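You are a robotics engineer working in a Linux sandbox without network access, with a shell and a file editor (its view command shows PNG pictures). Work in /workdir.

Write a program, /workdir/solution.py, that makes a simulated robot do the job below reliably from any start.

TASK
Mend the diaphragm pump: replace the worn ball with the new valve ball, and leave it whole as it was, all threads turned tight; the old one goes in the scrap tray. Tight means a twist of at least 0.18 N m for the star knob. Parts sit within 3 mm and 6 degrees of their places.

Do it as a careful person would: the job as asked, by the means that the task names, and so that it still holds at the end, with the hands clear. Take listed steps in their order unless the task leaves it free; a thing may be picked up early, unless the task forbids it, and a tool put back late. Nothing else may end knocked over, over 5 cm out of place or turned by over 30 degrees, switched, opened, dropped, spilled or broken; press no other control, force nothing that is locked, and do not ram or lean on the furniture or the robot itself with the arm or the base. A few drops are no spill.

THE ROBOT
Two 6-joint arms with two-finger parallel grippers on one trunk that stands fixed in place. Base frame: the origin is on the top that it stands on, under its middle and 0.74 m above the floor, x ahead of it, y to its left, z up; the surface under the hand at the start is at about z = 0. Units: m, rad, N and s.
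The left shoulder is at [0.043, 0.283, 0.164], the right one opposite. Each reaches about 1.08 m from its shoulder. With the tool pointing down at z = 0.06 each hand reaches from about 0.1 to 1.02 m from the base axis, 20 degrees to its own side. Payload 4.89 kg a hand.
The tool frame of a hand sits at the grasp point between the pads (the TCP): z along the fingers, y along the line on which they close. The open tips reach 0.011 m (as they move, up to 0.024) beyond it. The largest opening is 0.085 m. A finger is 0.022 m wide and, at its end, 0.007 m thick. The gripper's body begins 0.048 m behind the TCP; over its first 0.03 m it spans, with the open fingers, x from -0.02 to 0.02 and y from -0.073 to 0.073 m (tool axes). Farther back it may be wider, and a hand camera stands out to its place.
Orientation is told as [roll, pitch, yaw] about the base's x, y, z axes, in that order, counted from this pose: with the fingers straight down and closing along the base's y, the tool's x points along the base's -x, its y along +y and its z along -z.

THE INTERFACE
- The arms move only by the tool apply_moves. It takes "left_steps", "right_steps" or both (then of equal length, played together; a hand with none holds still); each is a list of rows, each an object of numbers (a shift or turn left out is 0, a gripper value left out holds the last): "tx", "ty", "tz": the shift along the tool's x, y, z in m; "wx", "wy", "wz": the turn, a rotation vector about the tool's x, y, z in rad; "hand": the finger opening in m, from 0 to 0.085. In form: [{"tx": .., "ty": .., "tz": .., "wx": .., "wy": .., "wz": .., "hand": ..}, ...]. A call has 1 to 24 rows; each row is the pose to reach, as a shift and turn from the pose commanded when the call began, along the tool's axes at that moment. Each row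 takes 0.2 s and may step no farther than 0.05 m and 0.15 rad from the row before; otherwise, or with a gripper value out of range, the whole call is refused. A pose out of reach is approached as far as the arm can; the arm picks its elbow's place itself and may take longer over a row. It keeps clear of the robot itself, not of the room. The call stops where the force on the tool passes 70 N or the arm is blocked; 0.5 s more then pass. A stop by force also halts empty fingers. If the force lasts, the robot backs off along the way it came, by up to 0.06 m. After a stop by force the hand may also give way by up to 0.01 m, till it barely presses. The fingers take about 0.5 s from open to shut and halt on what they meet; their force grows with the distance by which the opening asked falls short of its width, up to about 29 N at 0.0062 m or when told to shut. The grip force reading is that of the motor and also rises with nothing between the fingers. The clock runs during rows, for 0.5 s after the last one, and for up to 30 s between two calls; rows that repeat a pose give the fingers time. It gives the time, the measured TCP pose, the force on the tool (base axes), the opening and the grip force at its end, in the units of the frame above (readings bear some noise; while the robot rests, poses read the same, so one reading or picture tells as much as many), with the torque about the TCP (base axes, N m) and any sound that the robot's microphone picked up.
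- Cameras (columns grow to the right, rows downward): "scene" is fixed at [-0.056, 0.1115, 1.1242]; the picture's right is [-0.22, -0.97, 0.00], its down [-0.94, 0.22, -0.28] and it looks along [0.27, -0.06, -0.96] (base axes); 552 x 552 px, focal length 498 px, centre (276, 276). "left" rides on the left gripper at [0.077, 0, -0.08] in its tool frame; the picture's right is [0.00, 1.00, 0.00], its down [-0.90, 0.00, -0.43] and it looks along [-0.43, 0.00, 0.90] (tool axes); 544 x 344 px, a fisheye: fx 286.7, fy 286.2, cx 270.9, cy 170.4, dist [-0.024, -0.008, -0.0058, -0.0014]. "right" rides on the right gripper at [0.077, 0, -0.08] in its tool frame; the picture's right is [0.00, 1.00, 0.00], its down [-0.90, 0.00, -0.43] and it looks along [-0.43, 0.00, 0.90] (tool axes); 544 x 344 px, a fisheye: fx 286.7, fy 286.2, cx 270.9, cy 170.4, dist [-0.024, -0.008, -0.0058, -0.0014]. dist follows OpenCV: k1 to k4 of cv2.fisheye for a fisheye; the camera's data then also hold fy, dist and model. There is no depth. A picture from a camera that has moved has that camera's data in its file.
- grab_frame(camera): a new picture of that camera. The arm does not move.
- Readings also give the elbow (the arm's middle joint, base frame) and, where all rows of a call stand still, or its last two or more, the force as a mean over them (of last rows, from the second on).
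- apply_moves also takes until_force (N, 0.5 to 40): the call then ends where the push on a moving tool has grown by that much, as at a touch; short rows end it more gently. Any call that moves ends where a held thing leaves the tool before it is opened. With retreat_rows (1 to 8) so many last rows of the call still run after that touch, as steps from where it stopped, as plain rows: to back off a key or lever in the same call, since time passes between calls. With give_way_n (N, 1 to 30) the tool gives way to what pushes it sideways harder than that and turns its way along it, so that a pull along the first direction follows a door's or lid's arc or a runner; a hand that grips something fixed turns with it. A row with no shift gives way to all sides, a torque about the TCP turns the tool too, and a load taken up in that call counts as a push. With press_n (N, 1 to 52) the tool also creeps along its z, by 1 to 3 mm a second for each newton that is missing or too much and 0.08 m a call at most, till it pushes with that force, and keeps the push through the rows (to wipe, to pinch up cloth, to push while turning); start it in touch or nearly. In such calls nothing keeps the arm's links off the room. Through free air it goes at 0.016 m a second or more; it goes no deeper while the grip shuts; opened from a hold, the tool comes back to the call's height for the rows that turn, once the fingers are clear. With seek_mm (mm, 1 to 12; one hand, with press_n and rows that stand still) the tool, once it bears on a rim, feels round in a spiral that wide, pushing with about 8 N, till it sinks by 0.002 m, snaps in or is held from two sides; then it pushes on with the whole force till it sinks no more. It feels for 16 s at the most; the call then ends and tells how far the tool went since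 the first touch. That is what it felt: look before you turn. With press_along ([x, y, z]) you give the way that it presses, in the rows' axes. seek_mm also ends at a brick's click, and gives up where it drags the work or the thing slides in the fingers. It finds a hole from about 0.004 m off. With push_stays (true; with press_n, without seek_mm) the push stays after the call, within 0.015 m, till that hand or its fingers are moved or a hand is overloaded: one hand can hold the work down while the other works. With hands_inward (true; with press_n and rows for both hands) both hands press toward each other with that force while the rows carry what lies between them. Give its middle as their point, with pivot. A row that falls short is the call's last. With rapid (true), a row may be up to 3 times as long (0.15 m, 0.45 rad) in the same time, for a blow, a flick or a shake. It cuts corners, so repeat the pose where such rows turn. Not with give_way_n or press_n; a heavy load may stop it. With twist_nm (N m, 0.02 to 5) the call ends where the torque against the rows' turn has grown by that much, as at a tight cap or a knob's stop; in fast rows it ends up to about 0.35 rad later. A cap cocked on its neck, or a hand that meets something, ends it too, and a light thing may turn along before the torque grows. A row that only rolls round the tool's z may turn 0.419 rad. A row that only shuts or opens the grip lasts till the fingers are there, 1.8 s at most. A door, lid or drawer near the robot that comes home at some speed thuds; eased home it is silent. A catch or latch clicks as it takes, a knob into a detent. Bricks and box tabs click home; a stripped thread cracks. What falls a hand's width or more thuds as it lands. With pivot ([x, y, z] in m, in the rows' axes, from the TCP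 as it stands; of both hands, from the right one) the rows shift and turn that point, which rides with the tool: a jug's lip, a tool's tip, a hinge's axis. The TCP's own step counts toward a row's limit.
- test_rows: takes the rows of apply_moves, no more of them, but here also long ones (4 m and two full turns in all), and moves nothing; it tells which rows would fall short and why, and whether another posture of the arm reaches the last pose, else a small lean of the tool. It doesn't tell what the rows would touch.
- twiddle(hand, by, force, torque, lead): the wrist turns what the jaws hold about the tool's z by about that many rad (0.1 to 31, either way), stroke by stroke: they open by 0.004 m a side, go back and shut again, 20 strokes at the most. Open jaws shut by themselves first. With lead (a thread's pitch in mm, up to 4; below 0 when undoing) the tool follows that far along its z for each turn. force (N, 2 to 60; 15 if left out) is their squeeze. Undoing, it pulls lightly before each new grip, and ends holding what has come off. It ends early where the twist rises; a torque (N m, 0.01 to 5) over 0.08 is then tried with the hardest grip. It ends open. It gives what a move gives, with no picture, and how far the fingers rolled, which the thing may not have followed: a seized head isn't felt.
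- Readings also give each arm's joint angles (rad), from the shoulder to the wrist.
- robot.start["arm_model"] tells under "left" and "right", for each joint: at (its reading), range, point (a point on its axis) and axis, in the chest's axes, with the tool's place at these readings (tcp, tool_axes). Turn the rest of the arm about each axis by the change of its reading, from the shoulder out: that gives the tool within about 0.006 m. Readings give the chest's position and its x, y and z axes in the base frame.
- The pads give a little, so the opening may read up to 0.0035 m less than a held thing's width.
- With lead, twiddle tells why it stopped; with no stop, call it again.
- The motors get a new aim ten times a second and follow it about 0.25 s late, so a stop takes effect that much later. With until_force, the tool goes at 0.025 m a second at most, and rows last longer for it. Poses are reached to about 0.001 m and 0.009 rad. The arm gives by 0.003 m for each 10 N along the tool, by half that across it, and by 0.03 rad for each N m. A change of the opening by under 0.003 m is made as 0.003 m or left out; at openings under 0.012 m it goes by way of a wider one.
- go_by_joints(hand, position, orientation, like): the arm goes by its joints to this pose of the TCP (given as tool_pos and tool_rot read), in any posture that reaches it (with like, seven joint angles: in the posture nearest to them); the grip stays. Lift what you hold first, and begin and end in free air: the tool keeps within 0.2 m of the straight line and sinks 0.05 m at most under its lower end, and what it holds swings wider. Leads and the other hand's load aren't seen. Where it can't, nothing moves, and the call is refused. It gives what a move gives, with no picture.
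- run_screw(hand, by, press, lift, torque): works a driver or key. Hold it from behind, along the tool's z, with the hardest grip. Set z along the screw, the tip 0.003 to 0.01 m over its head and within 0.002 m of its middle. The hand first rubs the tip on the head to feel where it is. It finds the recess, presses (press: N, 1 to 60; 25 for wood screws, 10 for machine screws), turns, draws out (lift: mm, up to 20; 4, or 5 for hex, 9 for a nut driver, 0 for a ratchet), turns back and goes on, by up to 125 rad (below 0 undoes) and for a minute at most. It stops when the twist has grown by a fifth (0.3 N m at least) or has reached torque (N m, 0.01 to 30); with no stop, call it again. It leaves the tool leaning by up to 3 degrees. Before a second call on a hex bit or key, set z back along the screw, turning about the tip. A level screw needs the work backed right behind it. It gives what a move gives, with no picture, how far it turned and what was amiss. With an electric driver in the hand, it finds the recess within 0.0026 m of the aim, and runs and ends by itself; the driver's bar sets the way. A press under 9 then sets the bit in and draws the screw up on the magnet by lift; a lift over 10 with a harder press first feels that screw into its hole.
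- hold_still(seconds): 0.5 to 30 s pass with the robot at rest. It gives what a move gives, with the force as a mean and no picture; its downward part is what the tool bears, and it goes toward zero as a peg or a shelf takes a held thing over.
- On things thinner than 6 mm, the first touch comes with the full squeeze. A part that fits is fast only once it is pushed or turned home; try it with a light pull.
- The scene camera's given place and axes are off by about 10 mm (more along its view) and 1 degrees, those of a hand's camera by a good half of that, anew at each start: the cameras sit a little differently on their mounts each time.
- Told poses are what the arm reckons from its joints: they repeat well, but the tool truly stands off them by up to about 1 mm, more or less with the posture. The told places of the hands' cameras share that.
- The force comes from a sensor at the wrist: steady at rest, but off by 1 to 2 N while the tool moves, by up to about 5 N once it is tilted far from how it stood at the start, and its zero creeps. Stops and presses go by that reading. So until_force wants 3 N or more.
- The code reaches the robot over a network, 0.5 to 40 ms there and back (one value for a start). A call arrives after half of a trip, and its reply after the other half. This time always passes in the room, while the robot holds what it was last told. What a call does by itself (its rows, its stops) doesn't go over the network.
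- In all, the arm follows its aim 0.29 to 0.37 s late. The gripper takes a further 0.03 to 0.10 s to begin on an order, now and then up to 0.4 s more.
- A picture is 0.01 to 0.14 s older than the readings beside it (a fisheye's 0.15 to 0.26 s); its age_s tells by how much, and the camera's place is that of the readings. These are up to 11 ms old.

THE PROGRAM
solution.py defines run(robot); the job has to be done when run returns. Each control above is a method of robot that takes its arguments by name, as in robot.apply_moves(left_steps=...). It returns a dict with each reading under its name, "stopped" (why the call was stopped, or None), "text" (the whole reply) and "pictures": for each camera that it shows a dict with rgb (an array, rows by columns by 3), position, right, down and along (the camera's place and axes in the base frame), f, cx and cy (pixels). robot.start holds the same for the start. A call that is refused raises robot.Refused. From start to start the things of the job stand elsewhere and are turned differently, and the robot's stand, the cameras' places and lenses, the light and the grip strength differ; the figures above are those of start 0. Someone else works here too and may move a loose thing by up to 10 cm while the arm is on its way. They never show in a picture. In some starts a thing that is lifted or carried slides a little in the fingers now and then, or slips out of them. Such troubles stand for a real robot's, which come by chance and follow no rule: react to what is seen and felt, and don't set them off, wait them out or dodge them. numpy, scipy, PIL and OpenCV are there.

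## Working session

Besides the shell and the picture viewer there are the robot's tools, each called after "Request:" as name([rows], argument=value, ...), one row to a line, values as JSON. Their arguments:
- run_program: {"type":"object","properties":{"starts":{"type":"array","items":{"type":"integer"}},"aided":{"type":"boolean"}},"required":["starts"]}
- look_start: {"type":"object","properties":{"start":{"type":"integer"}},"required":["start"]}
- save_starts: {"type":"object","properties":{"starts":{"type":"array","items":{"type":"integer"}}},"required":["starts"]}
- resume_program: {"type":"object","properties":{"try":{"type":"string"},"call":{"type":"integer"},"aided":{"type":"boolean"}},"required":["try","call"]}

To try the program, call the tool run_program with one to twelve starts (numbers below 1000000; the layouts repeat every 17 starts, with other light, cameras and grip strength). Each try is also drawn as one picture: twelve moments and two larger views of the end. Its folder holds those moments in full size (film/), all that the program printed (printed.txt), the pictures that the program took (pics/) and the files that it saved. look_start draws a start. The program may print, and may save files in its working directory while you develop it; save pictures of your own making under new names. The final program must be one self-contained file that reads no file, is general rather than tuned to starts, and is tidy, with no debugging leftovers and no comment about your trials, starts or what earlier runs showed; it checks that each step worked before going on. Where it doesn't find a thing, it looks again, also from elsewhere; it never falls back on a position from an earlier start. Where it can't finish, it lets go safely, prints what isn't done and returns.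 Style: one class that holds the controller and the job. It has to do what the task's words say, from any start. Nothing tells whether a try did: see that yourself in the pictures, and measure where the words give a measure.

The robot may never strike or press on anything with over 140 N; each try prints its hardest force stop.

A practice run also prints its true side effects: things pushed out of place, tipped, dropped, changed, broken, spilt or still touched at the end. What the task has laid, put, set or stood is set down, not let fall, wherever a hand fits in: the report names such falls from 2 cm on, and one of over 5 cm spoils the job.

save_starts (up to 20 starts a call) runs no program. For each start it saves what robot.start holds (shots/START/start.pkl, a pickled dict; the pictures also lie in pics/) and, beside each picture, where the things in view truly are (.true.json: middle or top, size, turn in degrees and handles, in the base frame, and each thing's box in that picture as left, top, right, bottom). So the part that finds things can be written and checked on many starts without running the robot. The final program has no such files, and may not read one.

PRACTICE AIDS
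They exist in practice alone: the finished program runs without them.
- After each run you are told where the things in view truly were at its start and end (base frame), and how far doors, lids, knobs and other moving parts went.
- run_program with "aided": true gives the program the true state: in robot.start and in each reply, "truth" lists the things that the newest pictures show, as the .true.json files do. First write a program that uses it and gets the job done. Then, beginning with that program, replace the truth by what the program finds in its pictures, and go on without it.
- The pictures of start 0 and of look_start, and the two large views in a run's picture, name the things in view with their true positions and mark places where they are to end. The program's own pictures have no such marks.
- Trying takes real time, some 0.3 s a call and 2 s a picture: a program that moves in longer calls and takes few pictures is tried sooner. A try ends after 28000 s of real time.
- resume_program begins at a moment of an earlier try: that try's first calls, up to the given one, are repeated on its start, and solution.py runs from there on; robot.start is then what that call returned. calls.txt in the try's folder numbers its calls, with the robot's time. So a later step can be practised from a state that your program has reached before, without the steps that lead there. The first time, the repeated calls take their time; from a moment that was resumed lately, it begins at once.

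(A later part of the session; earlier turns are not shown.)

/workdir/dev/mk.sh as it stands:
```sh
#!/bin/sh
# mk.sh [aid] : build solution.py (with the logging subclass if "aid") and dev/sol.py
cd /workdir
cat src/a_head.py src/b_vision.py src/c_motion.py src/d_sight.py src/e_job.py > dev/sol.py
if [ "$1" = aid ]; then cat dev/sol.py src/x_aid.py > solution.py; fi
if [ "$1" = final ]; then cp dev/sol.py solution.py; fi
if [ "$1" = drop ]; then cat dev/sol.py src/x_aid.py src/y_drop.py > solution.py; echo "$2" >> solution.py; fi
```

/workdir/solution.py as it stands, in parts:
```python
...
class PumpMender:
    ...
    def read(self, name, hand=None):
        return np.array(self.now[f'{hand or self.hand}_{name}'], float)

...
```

```bash
cd /workdir && cat src/e_job.py; cat src/x_aid.py
```

```text
    # ---------------------------------------------------------------- taking and putting

    @staticmethod
    def righting(in_hand):
        """The tilt of the hand at which a part that sits so in it stands upright."""
        return -np.arctan2(in_hand[0, 2], in_hand[2, 2])

    def sagged(self, name, in_hand, tilt):
        """How a part comes to sit in a hand of this tilt once it is lifted."""
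        if name != 'manifold' or abs(in_hand[1, 1]) < 0.9:
            return in_hand
        depth = GRIP['manifold'].depth
        return frame(z=-depth, tilt=SAG * (self.righting(in_hand) - tilt)) @ frame(z=depth) @ in_hand

    def held_straight(self):
        """Whether the held part can go onto the pump as it sits in the jaws."""
        straight = np.linalg.norm(self.in_hand[:2, 2]) < 0.04 and np.linalg.norm(self.in_hand[:2, 3]) < 0.001
        return self.holds(self.held) and (straight or KIND[self.held] == 'ball')

    def take_poses(self, name, anyhow=False):
        """(cost, pose) for the hand round a part; one that lies over is best taken so that it can be stood up."""
        kind, place = KIND[name], self.where[name]
        grip = GRIP[kind]
        pad, floor = finger_blocks(np.mean(grip.widths))[0], lowest(kind, place) + 0.002
        holds = [(0, place @ hold) for hold in (grip.standing if upright(place) else grip.lying)]
        if anyhow:
            middle = frame(*carry(place, np.array([0, 0, grip.middle])), pose_of(place)[3])
            holds += [(1 + 20 * np.hypot(x, z), middle @ frame(yaw=np.radians(yaw)) @ frame(x=x, z=z))
                      for yaw in grip.rough for x in (0, -0.006, 0.006) for z in (0, 0.008)[:1 + (kind == 'knob')]]
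        for (rough, hold), half, tilt in itertools.product(holds, (0, np.pi), TILTS):
            pose = backed(np.r_[hold[:3, 3], pose_of(hold)[3] + half, tilt], grip.depth)
            pose[2] += max(0, floor - carry(frame(*pose), pad)[:, 2].min())
            righting = self.righting(np.linalg.inv(frame(*pose)) @ place)
            cost = rough + 0.02 * abs(tilt)
            if kind != 'ball' and not rough:
                cost += 0.05 * (abs(tilt) > 0.01) * upright(place) + 0.02 * abs(righting)
                cost += 0.3 * abs(righting - np.clip(righting, TILTS[0], TILTS[-1]))
            if abs(hold[2, 1]) < 0.35:
                yield cost, pose

    def put_poses(self, places):
        """(cost, pose) for the hand with the held part at one of the places, the better the more upright the part is."""
        kind = KIND[self.held]
        symmetry = GRIP[kind].symmetry
        tilts = [np.clip(self.righting(self.in_hand), TILTS[0], TILTS[-1])]
        if kind == 'ball':
            tilts = np.radians([0, -15, 15, -30, 30])
        elif not self.held_straight():
            tilts += list(TILTS)
        for tilt, k in itertools.product(tilts, range(symmetry)):
            part = frame(tilt=tilt) @ self.in_hand
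            if kind == 'manifold' and abs(part[2, 1]) > 0.15:
                continue
            cost = 0.02 * abs(tilt) + 0.03 * k * (kind == 'manifold') + 0.3 * np.arccos(np.clip(part[2, 2], -1, 1)) * (kind != 'ball')
            drop, heading = lowest(kind, part), pose_of(part)[3]
            for rank, place in enumerate(places):
                yaw = pose_of(place)[3] - heading + k * TURN / symmetry
                x, y, _ = place[:3, 3] - carry(frame(yaw=yaw), part[:3, 3])
                yield cost + 0.003 * rank, np.array([x, y, place[2, 3] - BALL * (kind == 'ball') - drop, yaw, tilt])

    def free_places(self, name, near, hands, ample=0.025):
        """Places on bare bench where one of these hands can set a part down, the best first: near, and with ample room."""
        kind, free = KIND[name], self.bare & self.bench
        for other, place in self.where.items():
            if other != name and (other == 'manifold' or not other.endswith(name)):
                free[cv2.dilate(footprint(KIND[other], place, MAP), None, iterations=14 * (KIND[other] == 'ball')) > 0] = 0
        room = cv2.distanceTransform(free, cv2.DIST_L2, 5) * CELL
        peril = cv2.GaussianBlur(1. - self.bench, (0, 0), 0.1 / CELL)[::3, ::3]     # of a dropped part rolling off the bench
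        spots = (np.moveaxis(np.indices((MAP, MAP)), 0, -1)[::3, ::3] - MAP // 2) * CELL
        reached = np.any([(self.from_base(hand, spots) > 0.28) & (spots[..., 1] * SIDE[hand] > -0.06) for hand in hands], axis=0)
        found, places = [], []
        for turn in np.radians([0, -30, 30, -60, 60, 90] if kind == 'manifold' else [0]):
            yaw = pose_of(near)[3] + turn
            around = cv2.erode(room, footprint(kind, frame(yaw=yaw), 81))[::3, ::3]
            cost = np.linalg.norm(spots - near[:2, 3], axis=-1) - 3 * np.minimum(around, ample)
            cost += 0.05 * abs(turn) if kind == 'manifold' else peril
            fits = reached & (around > 0.015)
            found += [(cost, *spot, yaw) for cost, spot in zip(cost[fits], spots[fits])]
        for _, x, y, yaw in sorted(found)[:3000]:
            place = frame(x, y, BALL * (kind == 'ball'), yaw)
            if len(places) < 25 and all(np.abs(place - other).max() > 0.025 + 0.002 * len(places) for other in places):
                places.append(place)
        return places

    def take(self, name, bound_for):
        """One try at seeing a part from close by, closing the jaws on it and lifting it."""
        for anyhow in (False,) if self.is_home(name) else (False, True):
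            pose = self.hover(name, lambda: self.take_poses(name, anyhow), self.hands_for(self.where[name], bound_for))
            if pose is not None:
                break
        else:
            self.balked, self.fallen, self.cramped = [], None, True
            self.search(name)
            return False
        in_hand = np.linalg.inv(frame(*pose)) @ self.where[name]
        if not self.look_again(name):
            return False
        seen = pose_of(self.where[name] @ np.linalg.inv(in_hand), pose[3])
        if np.linalg.norm((seen - pose) * [1, 1, 1, 0.02, 0]) > 0.003:
            return False
        threaded = name in KNOBS and self.is_home(name)
        if threaded:
            seen[:2] = self.homes(name)[0][:2, 3]
            least, most = self.stroke_ends(seen)
            self.spin(self.at[self.hand][3] - least)
            seen[3] = least
        self.settle(backed(seen, 0.035))
        if (self.feel(seen, force=4, step=0.003) or 0) < 0.003:
            self.jaws(0)
            gripped = self.holds(name) or not upright(self.where[name]) and self.read('gripper_width') > 0.008
            if gripped and (not threaded or self.unscrew(name, most - least)):
                self.held, self.in_hand, self.fallen = name, self.sagged(name, in_hand, pose[4]), None
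        if not self.held:
            self.balked.append(pose)
            self.jaws(GRIP[KIND[name]].opening)
        self.slide(backed(self.at[self.hand], 0.018 if self.held and name != 'manifold' else HOVER), 0.01)
        return self.held == name

    def put(self, places, onto=None):
        """One try at setting the held part down by touch at one of the places; tell whether the hand got there."""
        name = self.held
        height = HOVER if onto or name == 'manifold' else 0.025
        pose = self.hover(name, lambda: self.put_poses(places), [self.hand], height)
        if pose is None:
            return False
        if onto:
            taken_for = self.where[onto]
            if not self.look_again(onto) or apart(taken_for, self.where[onto]) > 0.006:
                return True
        over_studs = name == 'manifold' and pose[2] > DECK
        self.settle(backed(pose, HOVER if over_studs else 0.025))
        above = (self.feel(backed(pose, -0.006)) or 0) - 0.006
        if over_studs and above > 0.003:
            self.send([{}], press_n=8, **({'seek_mm': 4} if above > 0.03 else {}))
            self.book(self.measured_pose(self.hand), self.measured(self.hand))
            above = self.at[self.hand][2] - pose[2]
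        straight = self.held_straight()
        if above < 0.018:
            place = frame(*pose) @ self.in_hand
            self.held, self.where[name] = None, rigid(place[:3, 3]) if KIND[name] == 'ball' else place
            self.jaws(GRIP[KIND[name]].opening)
        self.slide(backed(pose, HOVER))
        if self.held:
            return False
        if straight:
            self.look_again(name)
        else:
            self.search(name)
        return True

    def set_aside(self, near):
        if not self.put(self.free_places(self.held, near, [self.hand], 0.025 if self.held_straight() else 0.08)):
            self.bare[cv2.dilate(footprint(KIND[self.held], self.aim[self.hand] @ self.in_hand, MAP), None) > 0] = 0

    def bring(self, name, place, onto=None):
        """One try at getting a part to place(); if this hand or this hold won't do, it is set down to be taken anew."""
        if self.held == name or self.take(name, place()):
            if not (self.held_straight() and self.put([place()], onto)):
                self.set_aside(place())

    # ---------------------------------------------------------------- the knobs

    def stroke_ends(self, pose):
        """The least and the greatest yaw that the wrist can turn to at pose, in steps that meet the knob alike."""
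        ends = []
        for way in (-1, 1):
            end = pose
            while True:
                beyond = end + [0, 0, 0, way * (NOTCH + 0.04), 0]
                if self.posture(beyond) is None or self.shortfall([pose, beyond]):
                    break
                end = end + [0, 0, 0, way * NOTCH, 0]
            ends.append(end[3])
        return ends

    def on_thread(self):
        """Try the knob in the jaws with a light pull."""
        pose = self.at[self.hand]
        if self.feel(backed(pose, 0.006), force=5, step=0.001) is None:
            return False
        self.slide(pose, free=False)
        return True

    def unscrew(self, name, stroke):
        """Undo the knob in the jaws stroke by stroke; tell whether it came off."""
        pose = self.at[self.hand]
        for _ in range(14):
            self.spin(-stroke, PITCH)
            if not self.on_thread():
                return True
            self.jaws(GRIP['knob'].opening)
            self.spin(stroke)
            self.settle(np.r_[pose[:2], self.at[self.hand][2], pose[3:]])
            self.jaws(0)
            if not self.holds(name):
                break
        return False

    def start_thread(self, top):
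        """Set the held knob on the top of a stud and turn it till it holds; give the turn made, or None."""
        pose = self.hover(self.held, lambda: self.put_poses([top]), [self.hand], 0.02)
        if pose is None:
            return None
        least, pose[3] = self.stroke_ends(pose)
        for shift in np.r_[np.zeros((2, 3)), ring(0.002, 0, 5)]:
            self.spin(self.at[self.hand][3] - pose[3])
            tried = pose + np.r_[shift, 0, 0]
            self.settle(backed(tried, 0.015))
            self.feel(backed(tried, -0.006))
            self.spin(pose[3] - least, press_n=4)
            if self.on_thread():
                return pose[3] - least
            self.slide(backed(self.at[self.hand], 0.025))
        return None

    def screw_on(self, name):
        """One try at getting a knob onto its stud, running it down and tightening it."""
        grip, top = GRIP['knob'], lambda: self.on_pump(KNOBS[name] * STUD, STUD_TOP)
        if self.held != name and not self.take(name, top()):
            return False
        if not self.held_straight():
            self.set_aside(top())
            return False
        turned = self.start_thread(top())
        if not turned:
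            self.set_aside(top())
            if not self.held:
                self.search(name)
            return False
        self.held, self.where[name] = None, self.homes(name)[0]
        free_turn = (STUD_TOP - SLEEVE_TOP) / PITCH * TURN - TURN / 2
        x, y, z = top()[:3, 3] + [0, 0, grip.standing[0][2, 3] + grip.depth]
        while True:
            self.jaws(grip.opening)
            least, most = self.stroke_ends(self.at[self.hand])
            self.spin(self.at[self.hand][3] - most)
            self.settle(np.array([x, y, z - turned / TURN * PITCH, most, 0]))
            stroke = min(most - least, NOTCH * ((free_turn - turned) // NOTCH))
            if stroke < 1:
                break
            self.jaws(0)
            if self.spin(stroke, PITCH, twist_nm=0.2):
                free_turn = turned
            turned += most - self.at[self.hand][3]
        for _ in range(5):
            stopped = self.call('twiddle', hand=self.hand, by=31., force=20, lead=PITCH * 1000, torque=TIGHT)
            self.book(self.measured_pose(self.hand), self.measured(self.hand))
            if stopped:
                break
        run_down = z - self.at[self.hand][2] > STUD_TOP - SLEEVE_TOP - 0.003
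        self.slide(backed(self.at[self.hand], HOVER))
        if run_down and 'rose to the torque' in (stopped or ''):
            return self.look_again(name) or self.is_home(name)
        self.search(name)
        return False

    # ---------------------------------------------------------------- the job

    def keep_room(self):
        """Find all things, and keep the knobs off the best place for the manifold."""
        self.persist(self.survey)
        for place in self.free_places('manifold', self.where['pump'], SIDE)[:1]:
            self.where['room for the manifold'] = place
        return True

    def take_off(self, name):
        """One try at getting a knob or the manifold off the pump and onto the bench."""
        home = self.homes(name)[0]
        if self.held != name and not self.on_top(name):
            return True
        bound_for = self.where.pop('room for the manifold', home) if name == 'manifold' else home
        if self.held == name or self.take(name, bound_for):
            self.set_aside(home)
        return False

    def find_balls(self, names=('worn ball', 'sound ball')):
        views = self.look_round(self.where['pump'][:2, 3], [self.hand, *SIDE])
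        for name in [name for name in names if not self.find(name, views)]:
            self.search(name)
        return True

    def scrap(self):
        """One try at getting the worn ball into the tray."""
        in_tray = np.linalg.inv(self.where['tray']) @ self.where['worn ball']
        if not (self.held or self.fallen) and (np.abs(in_tray[:3, 3]) < [0.036, 0.056, 0.025]).all():
            return True
        self.bring('worn ball', lambda: self.where['tray'] @ frame(z=TRAY_FLOOR + BALL), onto='tray')
        return False

    def fill_seats(self):
        """One try at getting a white ball into each seat."""
        for name in 'new ball', 'sound ball':
            if self.held == name or not (self.held or self.is_home(name)):
                self.bring(name, lambda: self.homes(name)[0])
                return False
        return True

    def manifold_is_down(self):
        """Touch the top of the manifold's port to see whether it lies flat on the pump."""
        pose = self.hover('manifold', lambda: self.take_poses('manifold'), [self.hand, *SIDE])
        if pose is None:
            return False
        self.jaws(0)
        top = np.r_[pose[:2], DECK + np.concatenate(SHAPE['manifold'])[:, 2].max() - fingertip(0), pose[3:]]
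        self.settle(backed(top, 0.028))
        above = (self.feel(backed(top, -0.006)) or 0) - 0.006
        self.slide(backed(pose, HOVER))
        return abs(above) < 0.003

    def close_pump(self):
        """One try at getting the manifold back over two seated balls."""
        if self.held != 'manifold' and self.on_top('manifold'):
            if self.is_home('manifold') and self.manifold_is_down():
                return True
            self.persist(self.take_off, 'manifold')
        if not self.held:
            self.find_balls(('new ball', 'sound ball'))
        if self.held == 'manifold' or self.persist(self.fill_seats):
            self.bring('manifold', lambda: self.homes('manifold')[0])
        return False

    def persist(self, step, *arguments):
        """Try a step until it tells that it has worked. A part that slips out on the way is looked for anew."""
        for _ in range(50):
            self.mind_the_time()
            try:
                if step(*arguments):
                    return True
            except InterruptedError as slip:
                print(slip)
                self.fallen, self.held = self.held, None
                self.where[self.fallen] = frame(*self.at[self.hand][:2])
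                self.search(self.fallen)
        raise RuntimeError('too many tries')

    def let_go(self):
        """Set down what is held, at a free place or else right where it is, and get clear."""
        if self.held:
            with contextlib.suppress(InterruptedError, RuntimeError, self.robot.Refused):
                self.set_aside(self.aim[self.hand])
        pose = self.at[self.hand]
        if self.held:
            self.held = None
            self.feel(np.r_[pose[:2], 0.02, pose[3:]])
        self.jaws(0.05)
        self.slide(pose)
        self.withdraw()

    def mend(self):
        steps = [('find the things', self.keep_room),
                 *[(f'take off the {name}', self.take_off, name) for name in (*KNOBS, 'manifold')],
                 ('tell the worn ball from the sound one', self.find_balls),
                 ('put the worn ball in the scrap tray', self.scrap),
                 ('put the new ball in its seat', self.fill_seats),
                 ('put the manifold back', self.close_pump),
                 *[(f'screw the {name} tight', self.screw_on, name) for name in KNOBS]]
        try:
            while steps:
                self.persist(*steps[0][1:])
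                steps.pop(0)
            print('The pump is mended.')
        except (RuntimeError, self.robot.Refused) as trouble:
            print(f'Gave up: {trouble}. Not done:', '; '.join(step[0] for step in steps))
        try:
            self.let_go()
        except (RuntimeError, self.robot.Refused) as trouble:
            print(f'The hands may not be clear: {trouble}')


def run(robot):
    PumpMender(robot).mend()


# ---- development only: logging against the truth (the truth steers nothing)
import pickle, time, sys, traceback
LOUD = True; T0 = time.monotonic(); REAL = 4500
TRUE = {'knob': ('star knob',), 'manifold': ('outlet manifold',), 'ball': ('valve ball', 'worn ball'),
        'tray': ('scrap tray',), 'rest': ('ball rest',), 'leaflet': ('leaflet',), 'pump': ('outlet manifold',)}
def true_place(t, kind):
    if 'top' in t: return frame(t['top'][0], t['top'][1], 0, np.radians(t['yaw'] + 90))
    c = np.array(t['centre']); yaw = np.radians(t['yaw'])
    if kind == 'ball': return frame(*c)
    if kind == 'knob': return frame(*c, yaw) @ frame(-0.0012, 0, -0.011)
    return frame(c[0], c[1], 0 if kind == 'pump' else c[2] - t['size'][2] / 2, yaw + np.pi / 2)
def r3(a): return np.round(np.array(a, float), 3).tolist()
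class Spy:
    def __init__(s, robot, owner): s.r, s.o = robot, owner
    def __getattr__(s, k): return getattr(s.r, k)
    def grab_frame(s, **k):
        o = s.r.grab_frame(**k); s.o.truth = o.get('truth') or []; return o
class Aided(PumpMender):
    def __init__(s, robot):
        super().__init__(Spy(robot, s)); s.meta = []; s.log = open('log.txt', 'w'); s.truth = []; s.fits = []; s.cpu = time.process_time()
    def say(s, *a, loud=False):
        print('%6.1f' % s.now['clock'], *a, file=s.log, flush=True)
        if loud and LOUD: print('%.0f' % s.now['clock'], *a)
    def call(s, control, **k):
        cpu = time.process_time() - s.cpu
        if cpu > 2: s.say('CPU %.1f' % cpu, [f.name for f in traceback.extract_stack()[-7:-1]])
        st = super().call(control, **k); s.cpu = time.process_time()
        rows = k.get(s.hand + '_steps', [])
        extra = [l for l in s.now['text'].split('\n') if 'sound' in l or 'heard' in l or 'micro' in l]
        s.say('   ', control, len(rows), {a: b for a, b in k.items() if 'steps' not in a}, s.hand, np.round(s.measured_pose(s.hand), 4).tolist(), 'w', s.read('gripper_width'), 'F', s.read('force').tolist(), 'T', s.read('ft_torque').tolist(), (st or '')[:130], extra or '')
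        if st and not k.keys() & {'until_force', 'torque', 'twist_nm', 'seek_mm'}: s.say('STOP', st[:110], r3(s.measured_pose(s.hand)), loud=True)
        return st
    def mind_the_time(s):
        if time.monotonic() - T0 > REAL: raise RuntimeError('real time is up')
        super().mind_the_time()
    def shortfall(s, way):
        t = super().shortfall(way)
        if t and len(way) != 2: s.say('NOT IN REACH', r3(way[-1]), t[26:150])
        return t
    def look(s):
        v = super().look()
        tag = '/'.join(f.name for f in traceback.extract_stack()[-4:-1] if f.name not in ('mend', 'persist')) + ' ' + getattr(s, 'sought', '')
        s.meta.append(dict(tag=tag, cam=s.hand, truth=s.truth, held=s.held, in_hand=s.in_hand.copy(), where={k: v.copy() for k, v in s.where.items()}, clock=s.now['clock'],
                           mount=s.mount, read={k: v for k, v in s.now.items() if k not in ('pictures', 'text', 'truth', 'arm_model')}))
        pickle.dump(s.meta, open('meta.pkl', 'wb')); s.say('LOOK', len(s.meta) - 1, tag); v.truth = s.truth
        return v
    def fit(s, views, *a, **k):
        f = super().fit(views, *a, **k); s.fits.append((round(float(f.quality), 2), round(float(f.place[2, 2]), 1))); return f
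    def judge(s, what, name, truth):
        kind, place = KIND[name], s.where[name]
        ts = [t for t in truth if t['name'] in TRUE[kind] and (t['name'] == 'worn ball') == (name == 'worn ball')]
        best = sorted(s.fits)[::-1]; best = best[:1] + [f for f in best if f[1] != best[0][1]][:1]; s.fits = []
        if not ts: return s.say(what, name, r3(place[:3, 3]), 'NO TRUTH', best, loud=kind != 'leaflet')
        t = min(ts, key=lambda t: apart(true_place(t, kind), place)); T = true_place(t, kind)
        tilt = np.degrees(np.arccos(np.clip(place[2, 2], -1, 1))); odd = kind != 'ball' and (tilt > 5 or (t.get('tilt') or 0) > 5)
        if odd:
            pts = carry(place, np.concatenate(SHAPE[kind])); d = ((pts.min(0) + pts.max(0)) / 2 - t['centre']) * 1000
        else: d = (place - T)[:3, 3] * 1000
        per = {'knob': 72, 'ball': 1e-9}.get(kind, 180); dy = (np.degrees(pose_of(place)[3] - pose_of(T)[3]) + per / 2) % per - per / 2
        s.say(what, name, r3(place[:3, 3]), 'err', np.round(d, 1).tolist(), 'yaw %.1f' % dy, 'tilt %.0f/%s' % (tilt, t.get('tilt')), best, loud=odd or (np.linalg.norm(d) > (8 if kind in ('tray', 'leaflet') else 4)))
    def locate(s, name, views):
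        f = super().locate(name, views); s.say('LOCATE', name, len(views), '%.2f' % f.quality, None if f.place is None else r3(f.place[:3, 3])); return f
    def find(s, name, views):
        s.fits = []; ok = super().find(name, views)
        if ok: s.judge('FOUND', name, [t for v in views for t in v.truth])
        else: s.say('NOT FOUND', name, sorted(s.fits)[::-1][:3], loud=True)
        return ok
    def look_again(s, name):
        s.fits = []; s.sought = name; ok = super().look_again(name)
        if ok: s.judge('AGAIN', name, s.truth)
        return ok
    def search(s, name):
        s.sought = name; s.say('SEARCH', name, r3(s.where.get(name, np.eye(4))[:3, 3]), s.fits[-1:], loud=True); n = len(s.meta); s.fits = []; super().search(name)
        s.judge('FOUND after %d' % (len(s.meta) - n), name, [t for m in s.meta[n:] for t in m['truth']])
    def survey(s):
        ok = super().survey(); s.say('SURVEYED', ok, {h: np.round(p[:3, 3], 4).tolist() for h, p in s.pump_for.items()}, loud=not ok); return ok
    def hover(s, name, options, hands, *a):
        p = super().hover(name, options, hands, *a); s.say('HOVER', name, s.hand, 'held', s.held, None if p is None else r3(p), loud=p is None); return p
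    def take(s, name, bound_for):
        n = len(s.balked); ok = super().take(name, bound_for); s.say('TAKE', name, ok, 'BALKED' * (len(s.balked) > n), loud=len(s.balked) > n); return ok
    def put(s, places, onto=None):
        name = s.held; ok = super().put(places, onto); s.say('PUT', name, ok, s.held, loud=not ok); return ok
    def start_thread(s, top):
        t = super().start_thread(top); s.say('THREAD', t, loud=not t); return t
    def persist(s, step, *a):
        s.say('STEP', step.__name__, a); return super().persist(step, *a)
def run(robot):
    m = Aided(robot); t = time.process_time()
    try: m.mend()
    except Exception: print(traceback.format_exc()[-900:])
    print('END %.0f' % m.now['clock'], 'cpu', round(time.process_time() - t))
```

```bash
cd /workdir && rm -rf src_v4 && cp -r src src_v4 && dev/mk.sh final && python3 -c "import ast;ast.parse(open('solution.py').read())" && wc solution.py && awk 'length>120' solution.py | wc -l
```

```text
 1380  8739 75003 solution.py
25
```

Request:
run_program(starts=[117,118,119,120,121,122,123,124,125,126,127,128], aided=false)

```text
start 117: the program ran to its end; ended at 1036 s after 575 calls; force stops 0; side effects: dp manifold on the floor; picture: runs/025_start117/film.png
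truly, at the start (base frame, m): valve ball middle [0.257, -0.148, 0.013], turned -97.0 degrees; outlet manifold middle [0.135, -0.05, 0.149], turned 90.0 degrees; star knob middle [0.135, -0.147, 0.167], turned 90.0 degrees; star knob middle [0.135, 0.049, 0.167], turned 90.0 degrees; scrap tray top [0.04, 0.21, 0.004], turned 90.0 degrees
truly, at the end (base frame, m): valve ball middle [0.135, -0.1, 0.133], turned 90.0 degrees; valve ball middle [0.135, 0.0, 0.133], turned -112.0 degrees; outlet manifold middle [0.558, -0.188, -0.719], turned -144.0 degrees; star knob middle [0.009, -0.343, 0.011], turned 31.0 degrees; star knob middle [0.073, 0.108, 0.011], turned 64.0 degrees; worn ball middle [0.041, 0.214, 0.017], turned 30.0 degrees; scrap tray top [0.04, 0.21, 0.004], turned 90.0 degrees; leaflet middle [-0.243, -0.065, 0.133], turned 97.0 degrees
the second knob slipped out
the manifold slipped out
Gave up: the right hand finds no way aside. Not done: put the manifold back; screw the first knob tight; screw the second knob tight
The hands may not be clear: the right hand finds no way aside

start 118: the program ran to its end; ended at 769 s after 570 calls; force stops 0; side effects: none; picture: runs/025_start118/film.png
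truly, at the start (base frame, m): valve ball middle [0.279, 0.015, 0.013], turned -169.0 degrees; outlet manifold middle [0.165, 0.05, 0.149], turned -90.0 degrees; star knob middle [0.165, 0.147, 0.167], turned -90.0 degrees; star knob middle [0.165, -0.049, 0.167], turned -90.0 degrees; scrap tray top [0.26, -0.21, 0.004], turned -90.0 degrees; leaflet middle [0.454, -0.016, 0.133], turned -99.0 degrees; scrap tray middle [0.26, -0.21, 0.014], turned -90.0 degrees; diaphragms carton middle [0.63, 0.58, 0.025], turned -85.0 degrees
truly, at the end (base frame, m): outlet manifold middle [0.164, 0.05, 0.149], turned -90.0 degrees; star knob middle [0.165, 0.149, 0.167], turned 113.0 degrees; star knob middle [0.164, -0.048, 0.167], turned 179.0 degrees; worn ball middle [0.259, -0.214, 0.017], turned -91.0 degrees; scrap tray top [0.26, -0.21, 0.004], turned -90.0 degrees
The pump is mended.

start 119: the program ran to its end; ended at 848 s after 600 calls; force stops 0; side effects: none; picture: runs/025_start119/film.png
truly, at the start (base frame, m): valve ball middle [0.023, -0.101, 0.013], turned 16.0 degrees; outlet manifold middle [0.165, 0.05, 0.149], turned -90.0 degrees; star knob middle [0.165, 0.147, 0.167], turned -90.0 degrees; star knob middle [0.165, -0.049, 0.167], turned -90.0 degrees; scrap tray top [0.26, -0.21, 0.004], turned -90.0 degrees; leaflet middle [0.478, -0.053, 0.133], turned -97.0 degrees; valve seats carton middle [0.63, -0.48, 0.025], turned -93.0 degrees; scrap tray middle [0.26, -0.21, 0.014], turned -90.0 degrees
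truly, at the end (base frame, m): outlet manifold middle [0.166, 0.05, 0.149], turned -90.0 degrees; star knob middle [0.165, 0.149, 0.167], turned 105.0 degrees; star knob middle [0.166, -0.048, 0.167], turned -13.0 degrees; worn ball middle [0.26, -0.212, 0.017], turned -90.0 degrees; scrap tray top [0.26, -0.21, 0.004], turned -90.0 degrees
The pump is mended.

start 120: the program ran to its end; ended at 817 s after 584 calls; force stops 0; side effects: none; picture: runs/025_start120/film.png
truly, at the start (base frame, m): valve ball middle [0.255, 0.09, 0.013], turned -129.0 degrees; outlet manifold middle [0.165, 0.05, 0.149], turned -90.0 degrees; star knob middle [0.165, 0.147, 0.167], turned -90.0 degrees; star knob middle [0.165, -0.049, 0.167], turned -90.0 degrees; scrap tray top [0.26, -0.21, 0.004], turned -90.0 degrees; leaflet middle [0.402, 0.121, 0.133], turned -92.0 degrees; diaphragms carton middle [0.63, 0.58, 0.025], turned -85.0 degrees
truly, at the end (base frame, m): outlet manifold middle [0.165, 0.05, 0.149], turned -90.0 degrees; star knob middle [0.165, 0.149, 0.167], turned 123.0 degrees; star knob middle [0.164, -0.048, 0.167], turned 179.0 degrees; worn ball middle [0.26, -0.213, 0.017], turned -91.0 degrees; scrap tray top [0.26, -0.21, 0.004], turned -90.0 degrees
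The pump is mended.

start 121: the program ran to its end; ended at 1046 s after 724 calls; force stops 0; side effects: none; picture: runs/025_start121/film.png
truly, at the start (base frame, m): valve ball middle [0.071, -0.13, 0.013], turned -61.0 degrees; outlet manifold middle [0.165, 0.05, 0.149], turned -90.0 degrees; star knob middle [0.165, 0.147, 0.167], turned -90.0 degrees; star knob middle [0.165, -0.049, 0.167], turned -90.0 degrees; scrap tray top [0.26, -0.21, 0.004], turned -90.0 degrees; leaflet middle [0.517, 0.139, 0.133], turned -83.0 degrees
truly, at the end (base frame, m): outlet manifold middle [0.165, 0.05, 0.149], turned -90.0 degrees; star knob middle [0.165, 0.147, 0.167], turned -76.0 degrees; star knob middle [0.164, -0.048, 0.167], turned 143.0 degrees; worn ball middle [0.261, -0.212, 0.017], turned -90.0 degrees; scrap tray top [0.26, -0.21, 0.004], turned -90.0 degrees; leaflet middle [0.517, 0.139, 0.133], turned -83.0 degrees
the second knob slipped out
The pump is mended.

start 122: the program ran to its end; ended at 806 s after 576 calls; force stops 0; side effects: none; picture: runs/025_start122/film.png
truly, at the start (base frame, m): valve ball middle [0.277, -0.048, 0.013], turned 137.0 degrees; outlet manifold middle [0.135, -0.05, 0.149], turned 90.0 degrees; star knob middle [0.135, -0.147, 0.167], turned 90.0 degrees; star knob middle [0.135, 0.049, 0.167], turned 90.0 degrees; scrap tray top [0.04, 0.21, 0.004], turned 90.0 degrees
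truly, at the end (base frame, m): outlet manifold middle [0.134, -0.05, 0.149], turned 90.0 degrees; star knob middle [0.136, -0.148, 0.167], turned -7.0 degrees; star knob middle [0.136, 0.048, 0.167], turned 2.0 degrees; worn ball middle [0.041, 0.213, 0.017], turned 30.0 degrees; scrap tray top [0.04, 0.21, 0.004], turned 90.0 degrees
The pump is mended.

start 123: the program ran to its end; ended at 941 s after 671 calls; force stops 0; side effects: none; picture: runs/025_start123/film.png
truly, at the start (base frame, m): valve ball middle [0.051, -0.067, 0.013], turned -44.0 degrees; outlet manifold middle [0.165, 0.05, 0.149], turned -90.0 degrees; star knob middle [0.165, 0.147, 0.167], turned -90.0 degrees; star knob middle [0.165, -0.049, 0.167], turned -90.0 degrees; scrap tray top [0.227, -0.18, 0.004], turned 93.0 degrees; leaflet middle [0.487, -0.021, 0.133], turned -79.0 degrees
truly, at the end (base frame, m): outlet manifold middle [0.165, 0.05, 0.149], turned -90.0 degrees; star knob middle [0.166, 0.148, 0.167], turned 36.0 degrees; star knob middle [0.166, -0.048, 0.167], turned -1.0 degrees; worn ball middle [0.227, -0.181, 0.017], turned -89.0 degrees; scrap tray top [0.227, -0.18, 0.004], turned 93.0 degrees
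the first knob slipped out
The pump is mended.

start 124: the program ran to its end; ended at 740 s after 574 calls; force stops 0; side effects: none; picture: runs/025_start124/film.png
truly, at the start (base frame, m): valve ball middle [0.04, 0.095, 0.013], turned -82.0 degrees; outlet manifold middle [0.165, 0.05, 0.149], turned -90.0 degrees; star knob middle [0.165, 0.147, 0.167], turned -90.0 degrees; star knob middle [0.165, -0.049, 0.167], turned -90.0 degrees; scrap tray top [0.26, -0.21, 0.004], turned -90.0 degrees; leaflet middle [0.523, 0.042, 0.133], turned -79.0 degrees
truly, at the end (base frame, m): outlet manifold middle [0.165, 0.05, 0.149], turned -90.0 degrees; star knob middle [0.165, 0.149, 0.167], turned 113.0 degrees; star knob middle [0.164, -0.048, 0.167], turned 161.0 degrees; worn ball middle [0.263, -0.208, 0.017], turned -90.0 degrees; scrap tray top [0.26, -0.21, 0.004], turned -90.0 degrees
The pump is mended.

start 125: the program ran to its end; ended at 808 s after 623 calls; force stops 0; side effects: none; picture: runs/025_start125/film.png
truly, at the start (base frame, m): valve ball middle [0.047, -0.181, 0.013], turned 46.0 degrees; outlet manifold middle [0.165, 0.05, 0.149], turned -90.0 degrees; star knob middle [0.165, 0.147, 0.167], turned -90.0 degrees; star knob middle [0.165, -0.049, 0.167], turned -90.0 degrees; scrap tray top [0.26, -0.21, 0.004], turned -90.0 degrees; leaflet middle [0.522, 0.187, 0.133], turned -90.0 degrees
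truly, at the end (base frame, m): outlet manifold middle [0.165, 0.05, 0.149], turned -90.0 degrees; star knob middle [0.165, 0.149, 0.167], turned 112.0 degrees; star knob middle [0.164, -0.048, 0.167], turned 179.0 degrees; worn ball middle [0.259, -0.213, 0.017], turned -90.0 degrees; scrap tray top [0.26, -0.21, 0.004], turned -90.0 degrees; leaflet middle [0.522, 0.187, 0.133], turned -90.0 degrees
the manifold slipped out
the manifold slipped out
The pump is mended.

start 126: the program ran to its end; ended at 762 s after 572 calls; force stops 0; side effects: none; picture: runs/025_start126/film.png
truly, at the start (base frame, m): valve ball middle [0.255, -0.1, 0.013], turned 118.0 degrees; outlet manifold middle [0.165, 0.05, 0.149], turned -90.0 degrees; star knob middle [0.165, 0.147, 0.167], turned -90.0 degrees; star knob middle [0.165, -0.049, 0.167], turned -90.0 degrees; scrap tray top [0.26, -0.21, 0.004], turned -90.0 degrees; leaflet middle [0.522, -0.026, 0.133], turned -76.0 degrees; valve seats carton middle [0.63, -0.48, 0.025], turned -93.0 degrees; scrap tray middle [0.26, -0.21, 0.014], turned -90.0 degrees
truly, at the end (base frame, m): outlet manifold middle [0.165, 0.05, 0.149], turned -90.0 degrees; star knob middle [0.165, 0.147, 0.167], turned -68.0 degrees; star knob middle [0.166, -0.048, 0.167], turned -37.0 degrees; worn ball middle [0.26, -0.209, 0.017], turned -90.0 degrees; scrap tray top [0.26, -0.21, 0.004], turned -90.0 degrees
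The pump is mended.

start 127: the program ran to its end; ended at 878 s after 649 calls; force stops 0; side effects: none; picture: runs/025_start127/film.png
truly, at the start (base frame, m): valve ball middle [0.253, 0.045, 0.013], turned 154.0 degrees; outlet manifold middle [0.135, -0.05, 0.149], turned 90.0 degrees; star knob middle [0.135, -0.147, 0.167], turned 90.0 degrees; star knob middle [0.135, 0.049, 0.167], turned 90.0 degrees; scrap tray top [0.04, 0.21, 0.004], turned 90.0 degrees
truly, at the end (base frame, m): outlet manifold middle [0.135, -0.05, 0.149], turned 90.0 degrees; star knob middle [0.135, -0.147, 0.167], turned 52.0 degrees; star knob middle [0.136, 0.048, 0.167], turned -15.0 degrees; worn ball middle [0.039, 0.213, 0.017], turned 135.0 degrees; scrap tray top [0.04, 0.21, 0.004], turned 90.0 degrees
The pump is mended.

start 128: the program ran to its end; ended at 1496 s after 1013 calls; force stops 0; side effects: none; picture: runs/025_start128/film.png
truly, at the start (base frame, m): valve ball middle [0.337, 0.041, 0.013], turned -111.0 degrees; outlet manifold middle [0.165, 0.05, 0.149], turned -90.0 degrees; star knob middle [0.165, 0.147, 0.167], turned -90.0 degrees; star knob middle [0.165, -0.049, 0.167], turned -90.0 degrees; scrap tray top [0.26, -0.21, 0.004], turned -90.0 degrees; leaflet middle [0.49, 0.089, 0.133], turned -90.0 degrees
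truly, at the end (base frame, m): outlet manifold middle [0.165, 0.05, 0.149], turned 90.0 degrees; star knob middle [0.165, 0.147, 0.167], turned -100.0 degrees; star knob middle [0.164, -0.048, 0.167], turned 177.0 degrees; worn ball middle [0.259, -0.212, 0.017], turned -91.0 degrees; scrap tray top [0.26, -0.21, 0.004], turned -90.0 degrees
the manifold slipped out
the manifold slipped out
The pump is mended.
```

View /workdir/runs/025_start117/film.png

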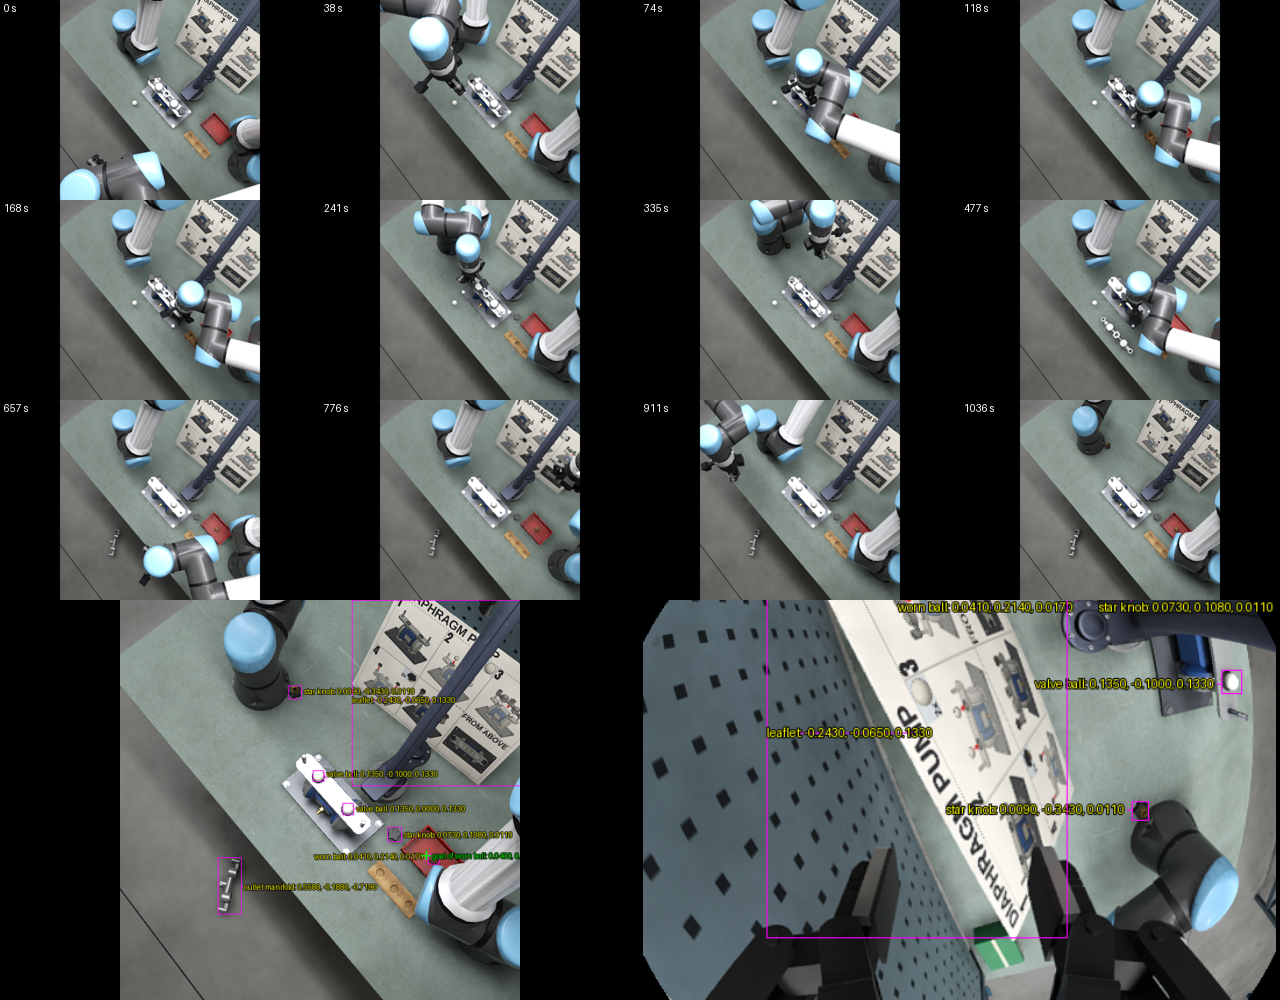

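```bash
cd /workdir/runs/025_start117 && ls . film pics | head -120 && tail -60 calls.txt | cut -c1-220
```

```text
.:
calls.txt
film
film.png
pics
printed.txt
solution.py

film:
00_0s.png
01_38s.png
02_74s.png
03_118s.png
04_168s.png
05_241s.png
06_335s.png
07_477s.png
08_657s.png
09_776s.png
10_911s.png
11_1036s.png

pics:
000_left.json
000_left.png
000_right.json
000_right.png
000_scene.json
000_scene.png
007_left.json
007_left.png
011_left.json
011_left.png
016_left.json
016_left.png
025_right.json
025_right.png
029_right.json
029_right.png
034_right.json
034_right.png
039_right.json
039_right.png
044_right.json
044_right.png
049_right.json
049_right.png
058_left.json
058_left.png
063_left.json
063_left.png
068_left.json
068_left.png
074_left.json
074_left.png
163_left.json
163_left.png
172_right.json
172_right.png
250_right.json
250_right.png
254_right.json
254_right.png
259_right.json
259_right.png
264_right.json
264_right.png
268_right.json
268_right.png
272_right.json
272_right.png
277_right.json
277_right.png
282_right.json
282_right.png
286_right.json
286_right.png
292_right.json
292_right.png
307_right.json
307_right.png
311_right.json
311_right.png
315_right.json
315_right.png
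320_right.json
320_right.png
329_left.json
329_left.png
339_left.json
339_left.png
345_left.json
345_left.png
355_right.json
355_right.png
369_right.json
369_right.png
373_right.json
373_right.png
377_right.json
377_right.png
381_right.json
381_right.png
386_right.json
386_right.png
404_right.json
404_right.png
408_right.json
408_right.png
413_right.json
413_right.png
417_right.json
417_right.png
421_right.json
421_right.png
425_right.json
425_right.png
429_right.json
429_right.png
434_right.json
516 879.2 s grab_frame
517 879.4 s test_rows
518 883.6 s apply_moves
519 884.6 s hold_still
520 884.6 s grab_frame
521 884.8 s test_rows
522 889.0 s apply_moves
523 890.0 s hold_still
524 890.0 s grab_frame
525 896.8 s test_rows
526 899.4 s apply_moves
527 900.4 s hold_still
528 900.4 s grab_frame
529 900.5 s test_rows
530 904.8 s apply_moves
531 905.8 s hold_still
532 905.8 s grab_frame
533 906.1 s test_rows
534 910.3 s apply_moves
535 911.3 s hold_still
536 911.3 s grab_frame
537 916.5 s test_rows
538 921.2 s apply_moves
539 923.2 s apply_moves
540 923.7 s test_rows
541 928.3 s apply_moves
542 931.1 s apply_moves
543 932.1 s hold_still
544 932.1 s grab_frame
545 932.3 s test_rows
546 936.5 s apply_moves
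547 937.5 s hold_still
548 937.5 s grab_frame
549 937.7 s test_rows
550 941.9 s apply_moves
551 942.9 s hold_still
552 942.9 s grab_frame
553 949.6 s test_rows
554 954.2 s apply_moves
555 958.9 s apply_moves
556 960.4 s apply_moves
557 984.8 s test_rows
558 989.4 s apply_moves
559 991.2 s apply_moves
560 992.2 s hold_still
561 992.2 s grab_frame
562 993.0 s test_rows
563 997.6 s apply_moves
564 998.6 s apply_moves
565 999.6 s hold_still
566 999.6 s grab_frame
567 1000.0 s test_rows
568 1004.7 s apply_moves
569 1005.7 s apply_moves
570 1006.7 s hold_still
571 1006.7 s grab_frame
572 1024.9 s apply_moves
573 1030.3 s apply_moves
574 1031.1 s apply_moves
575 1035.9 s apply_moves
```

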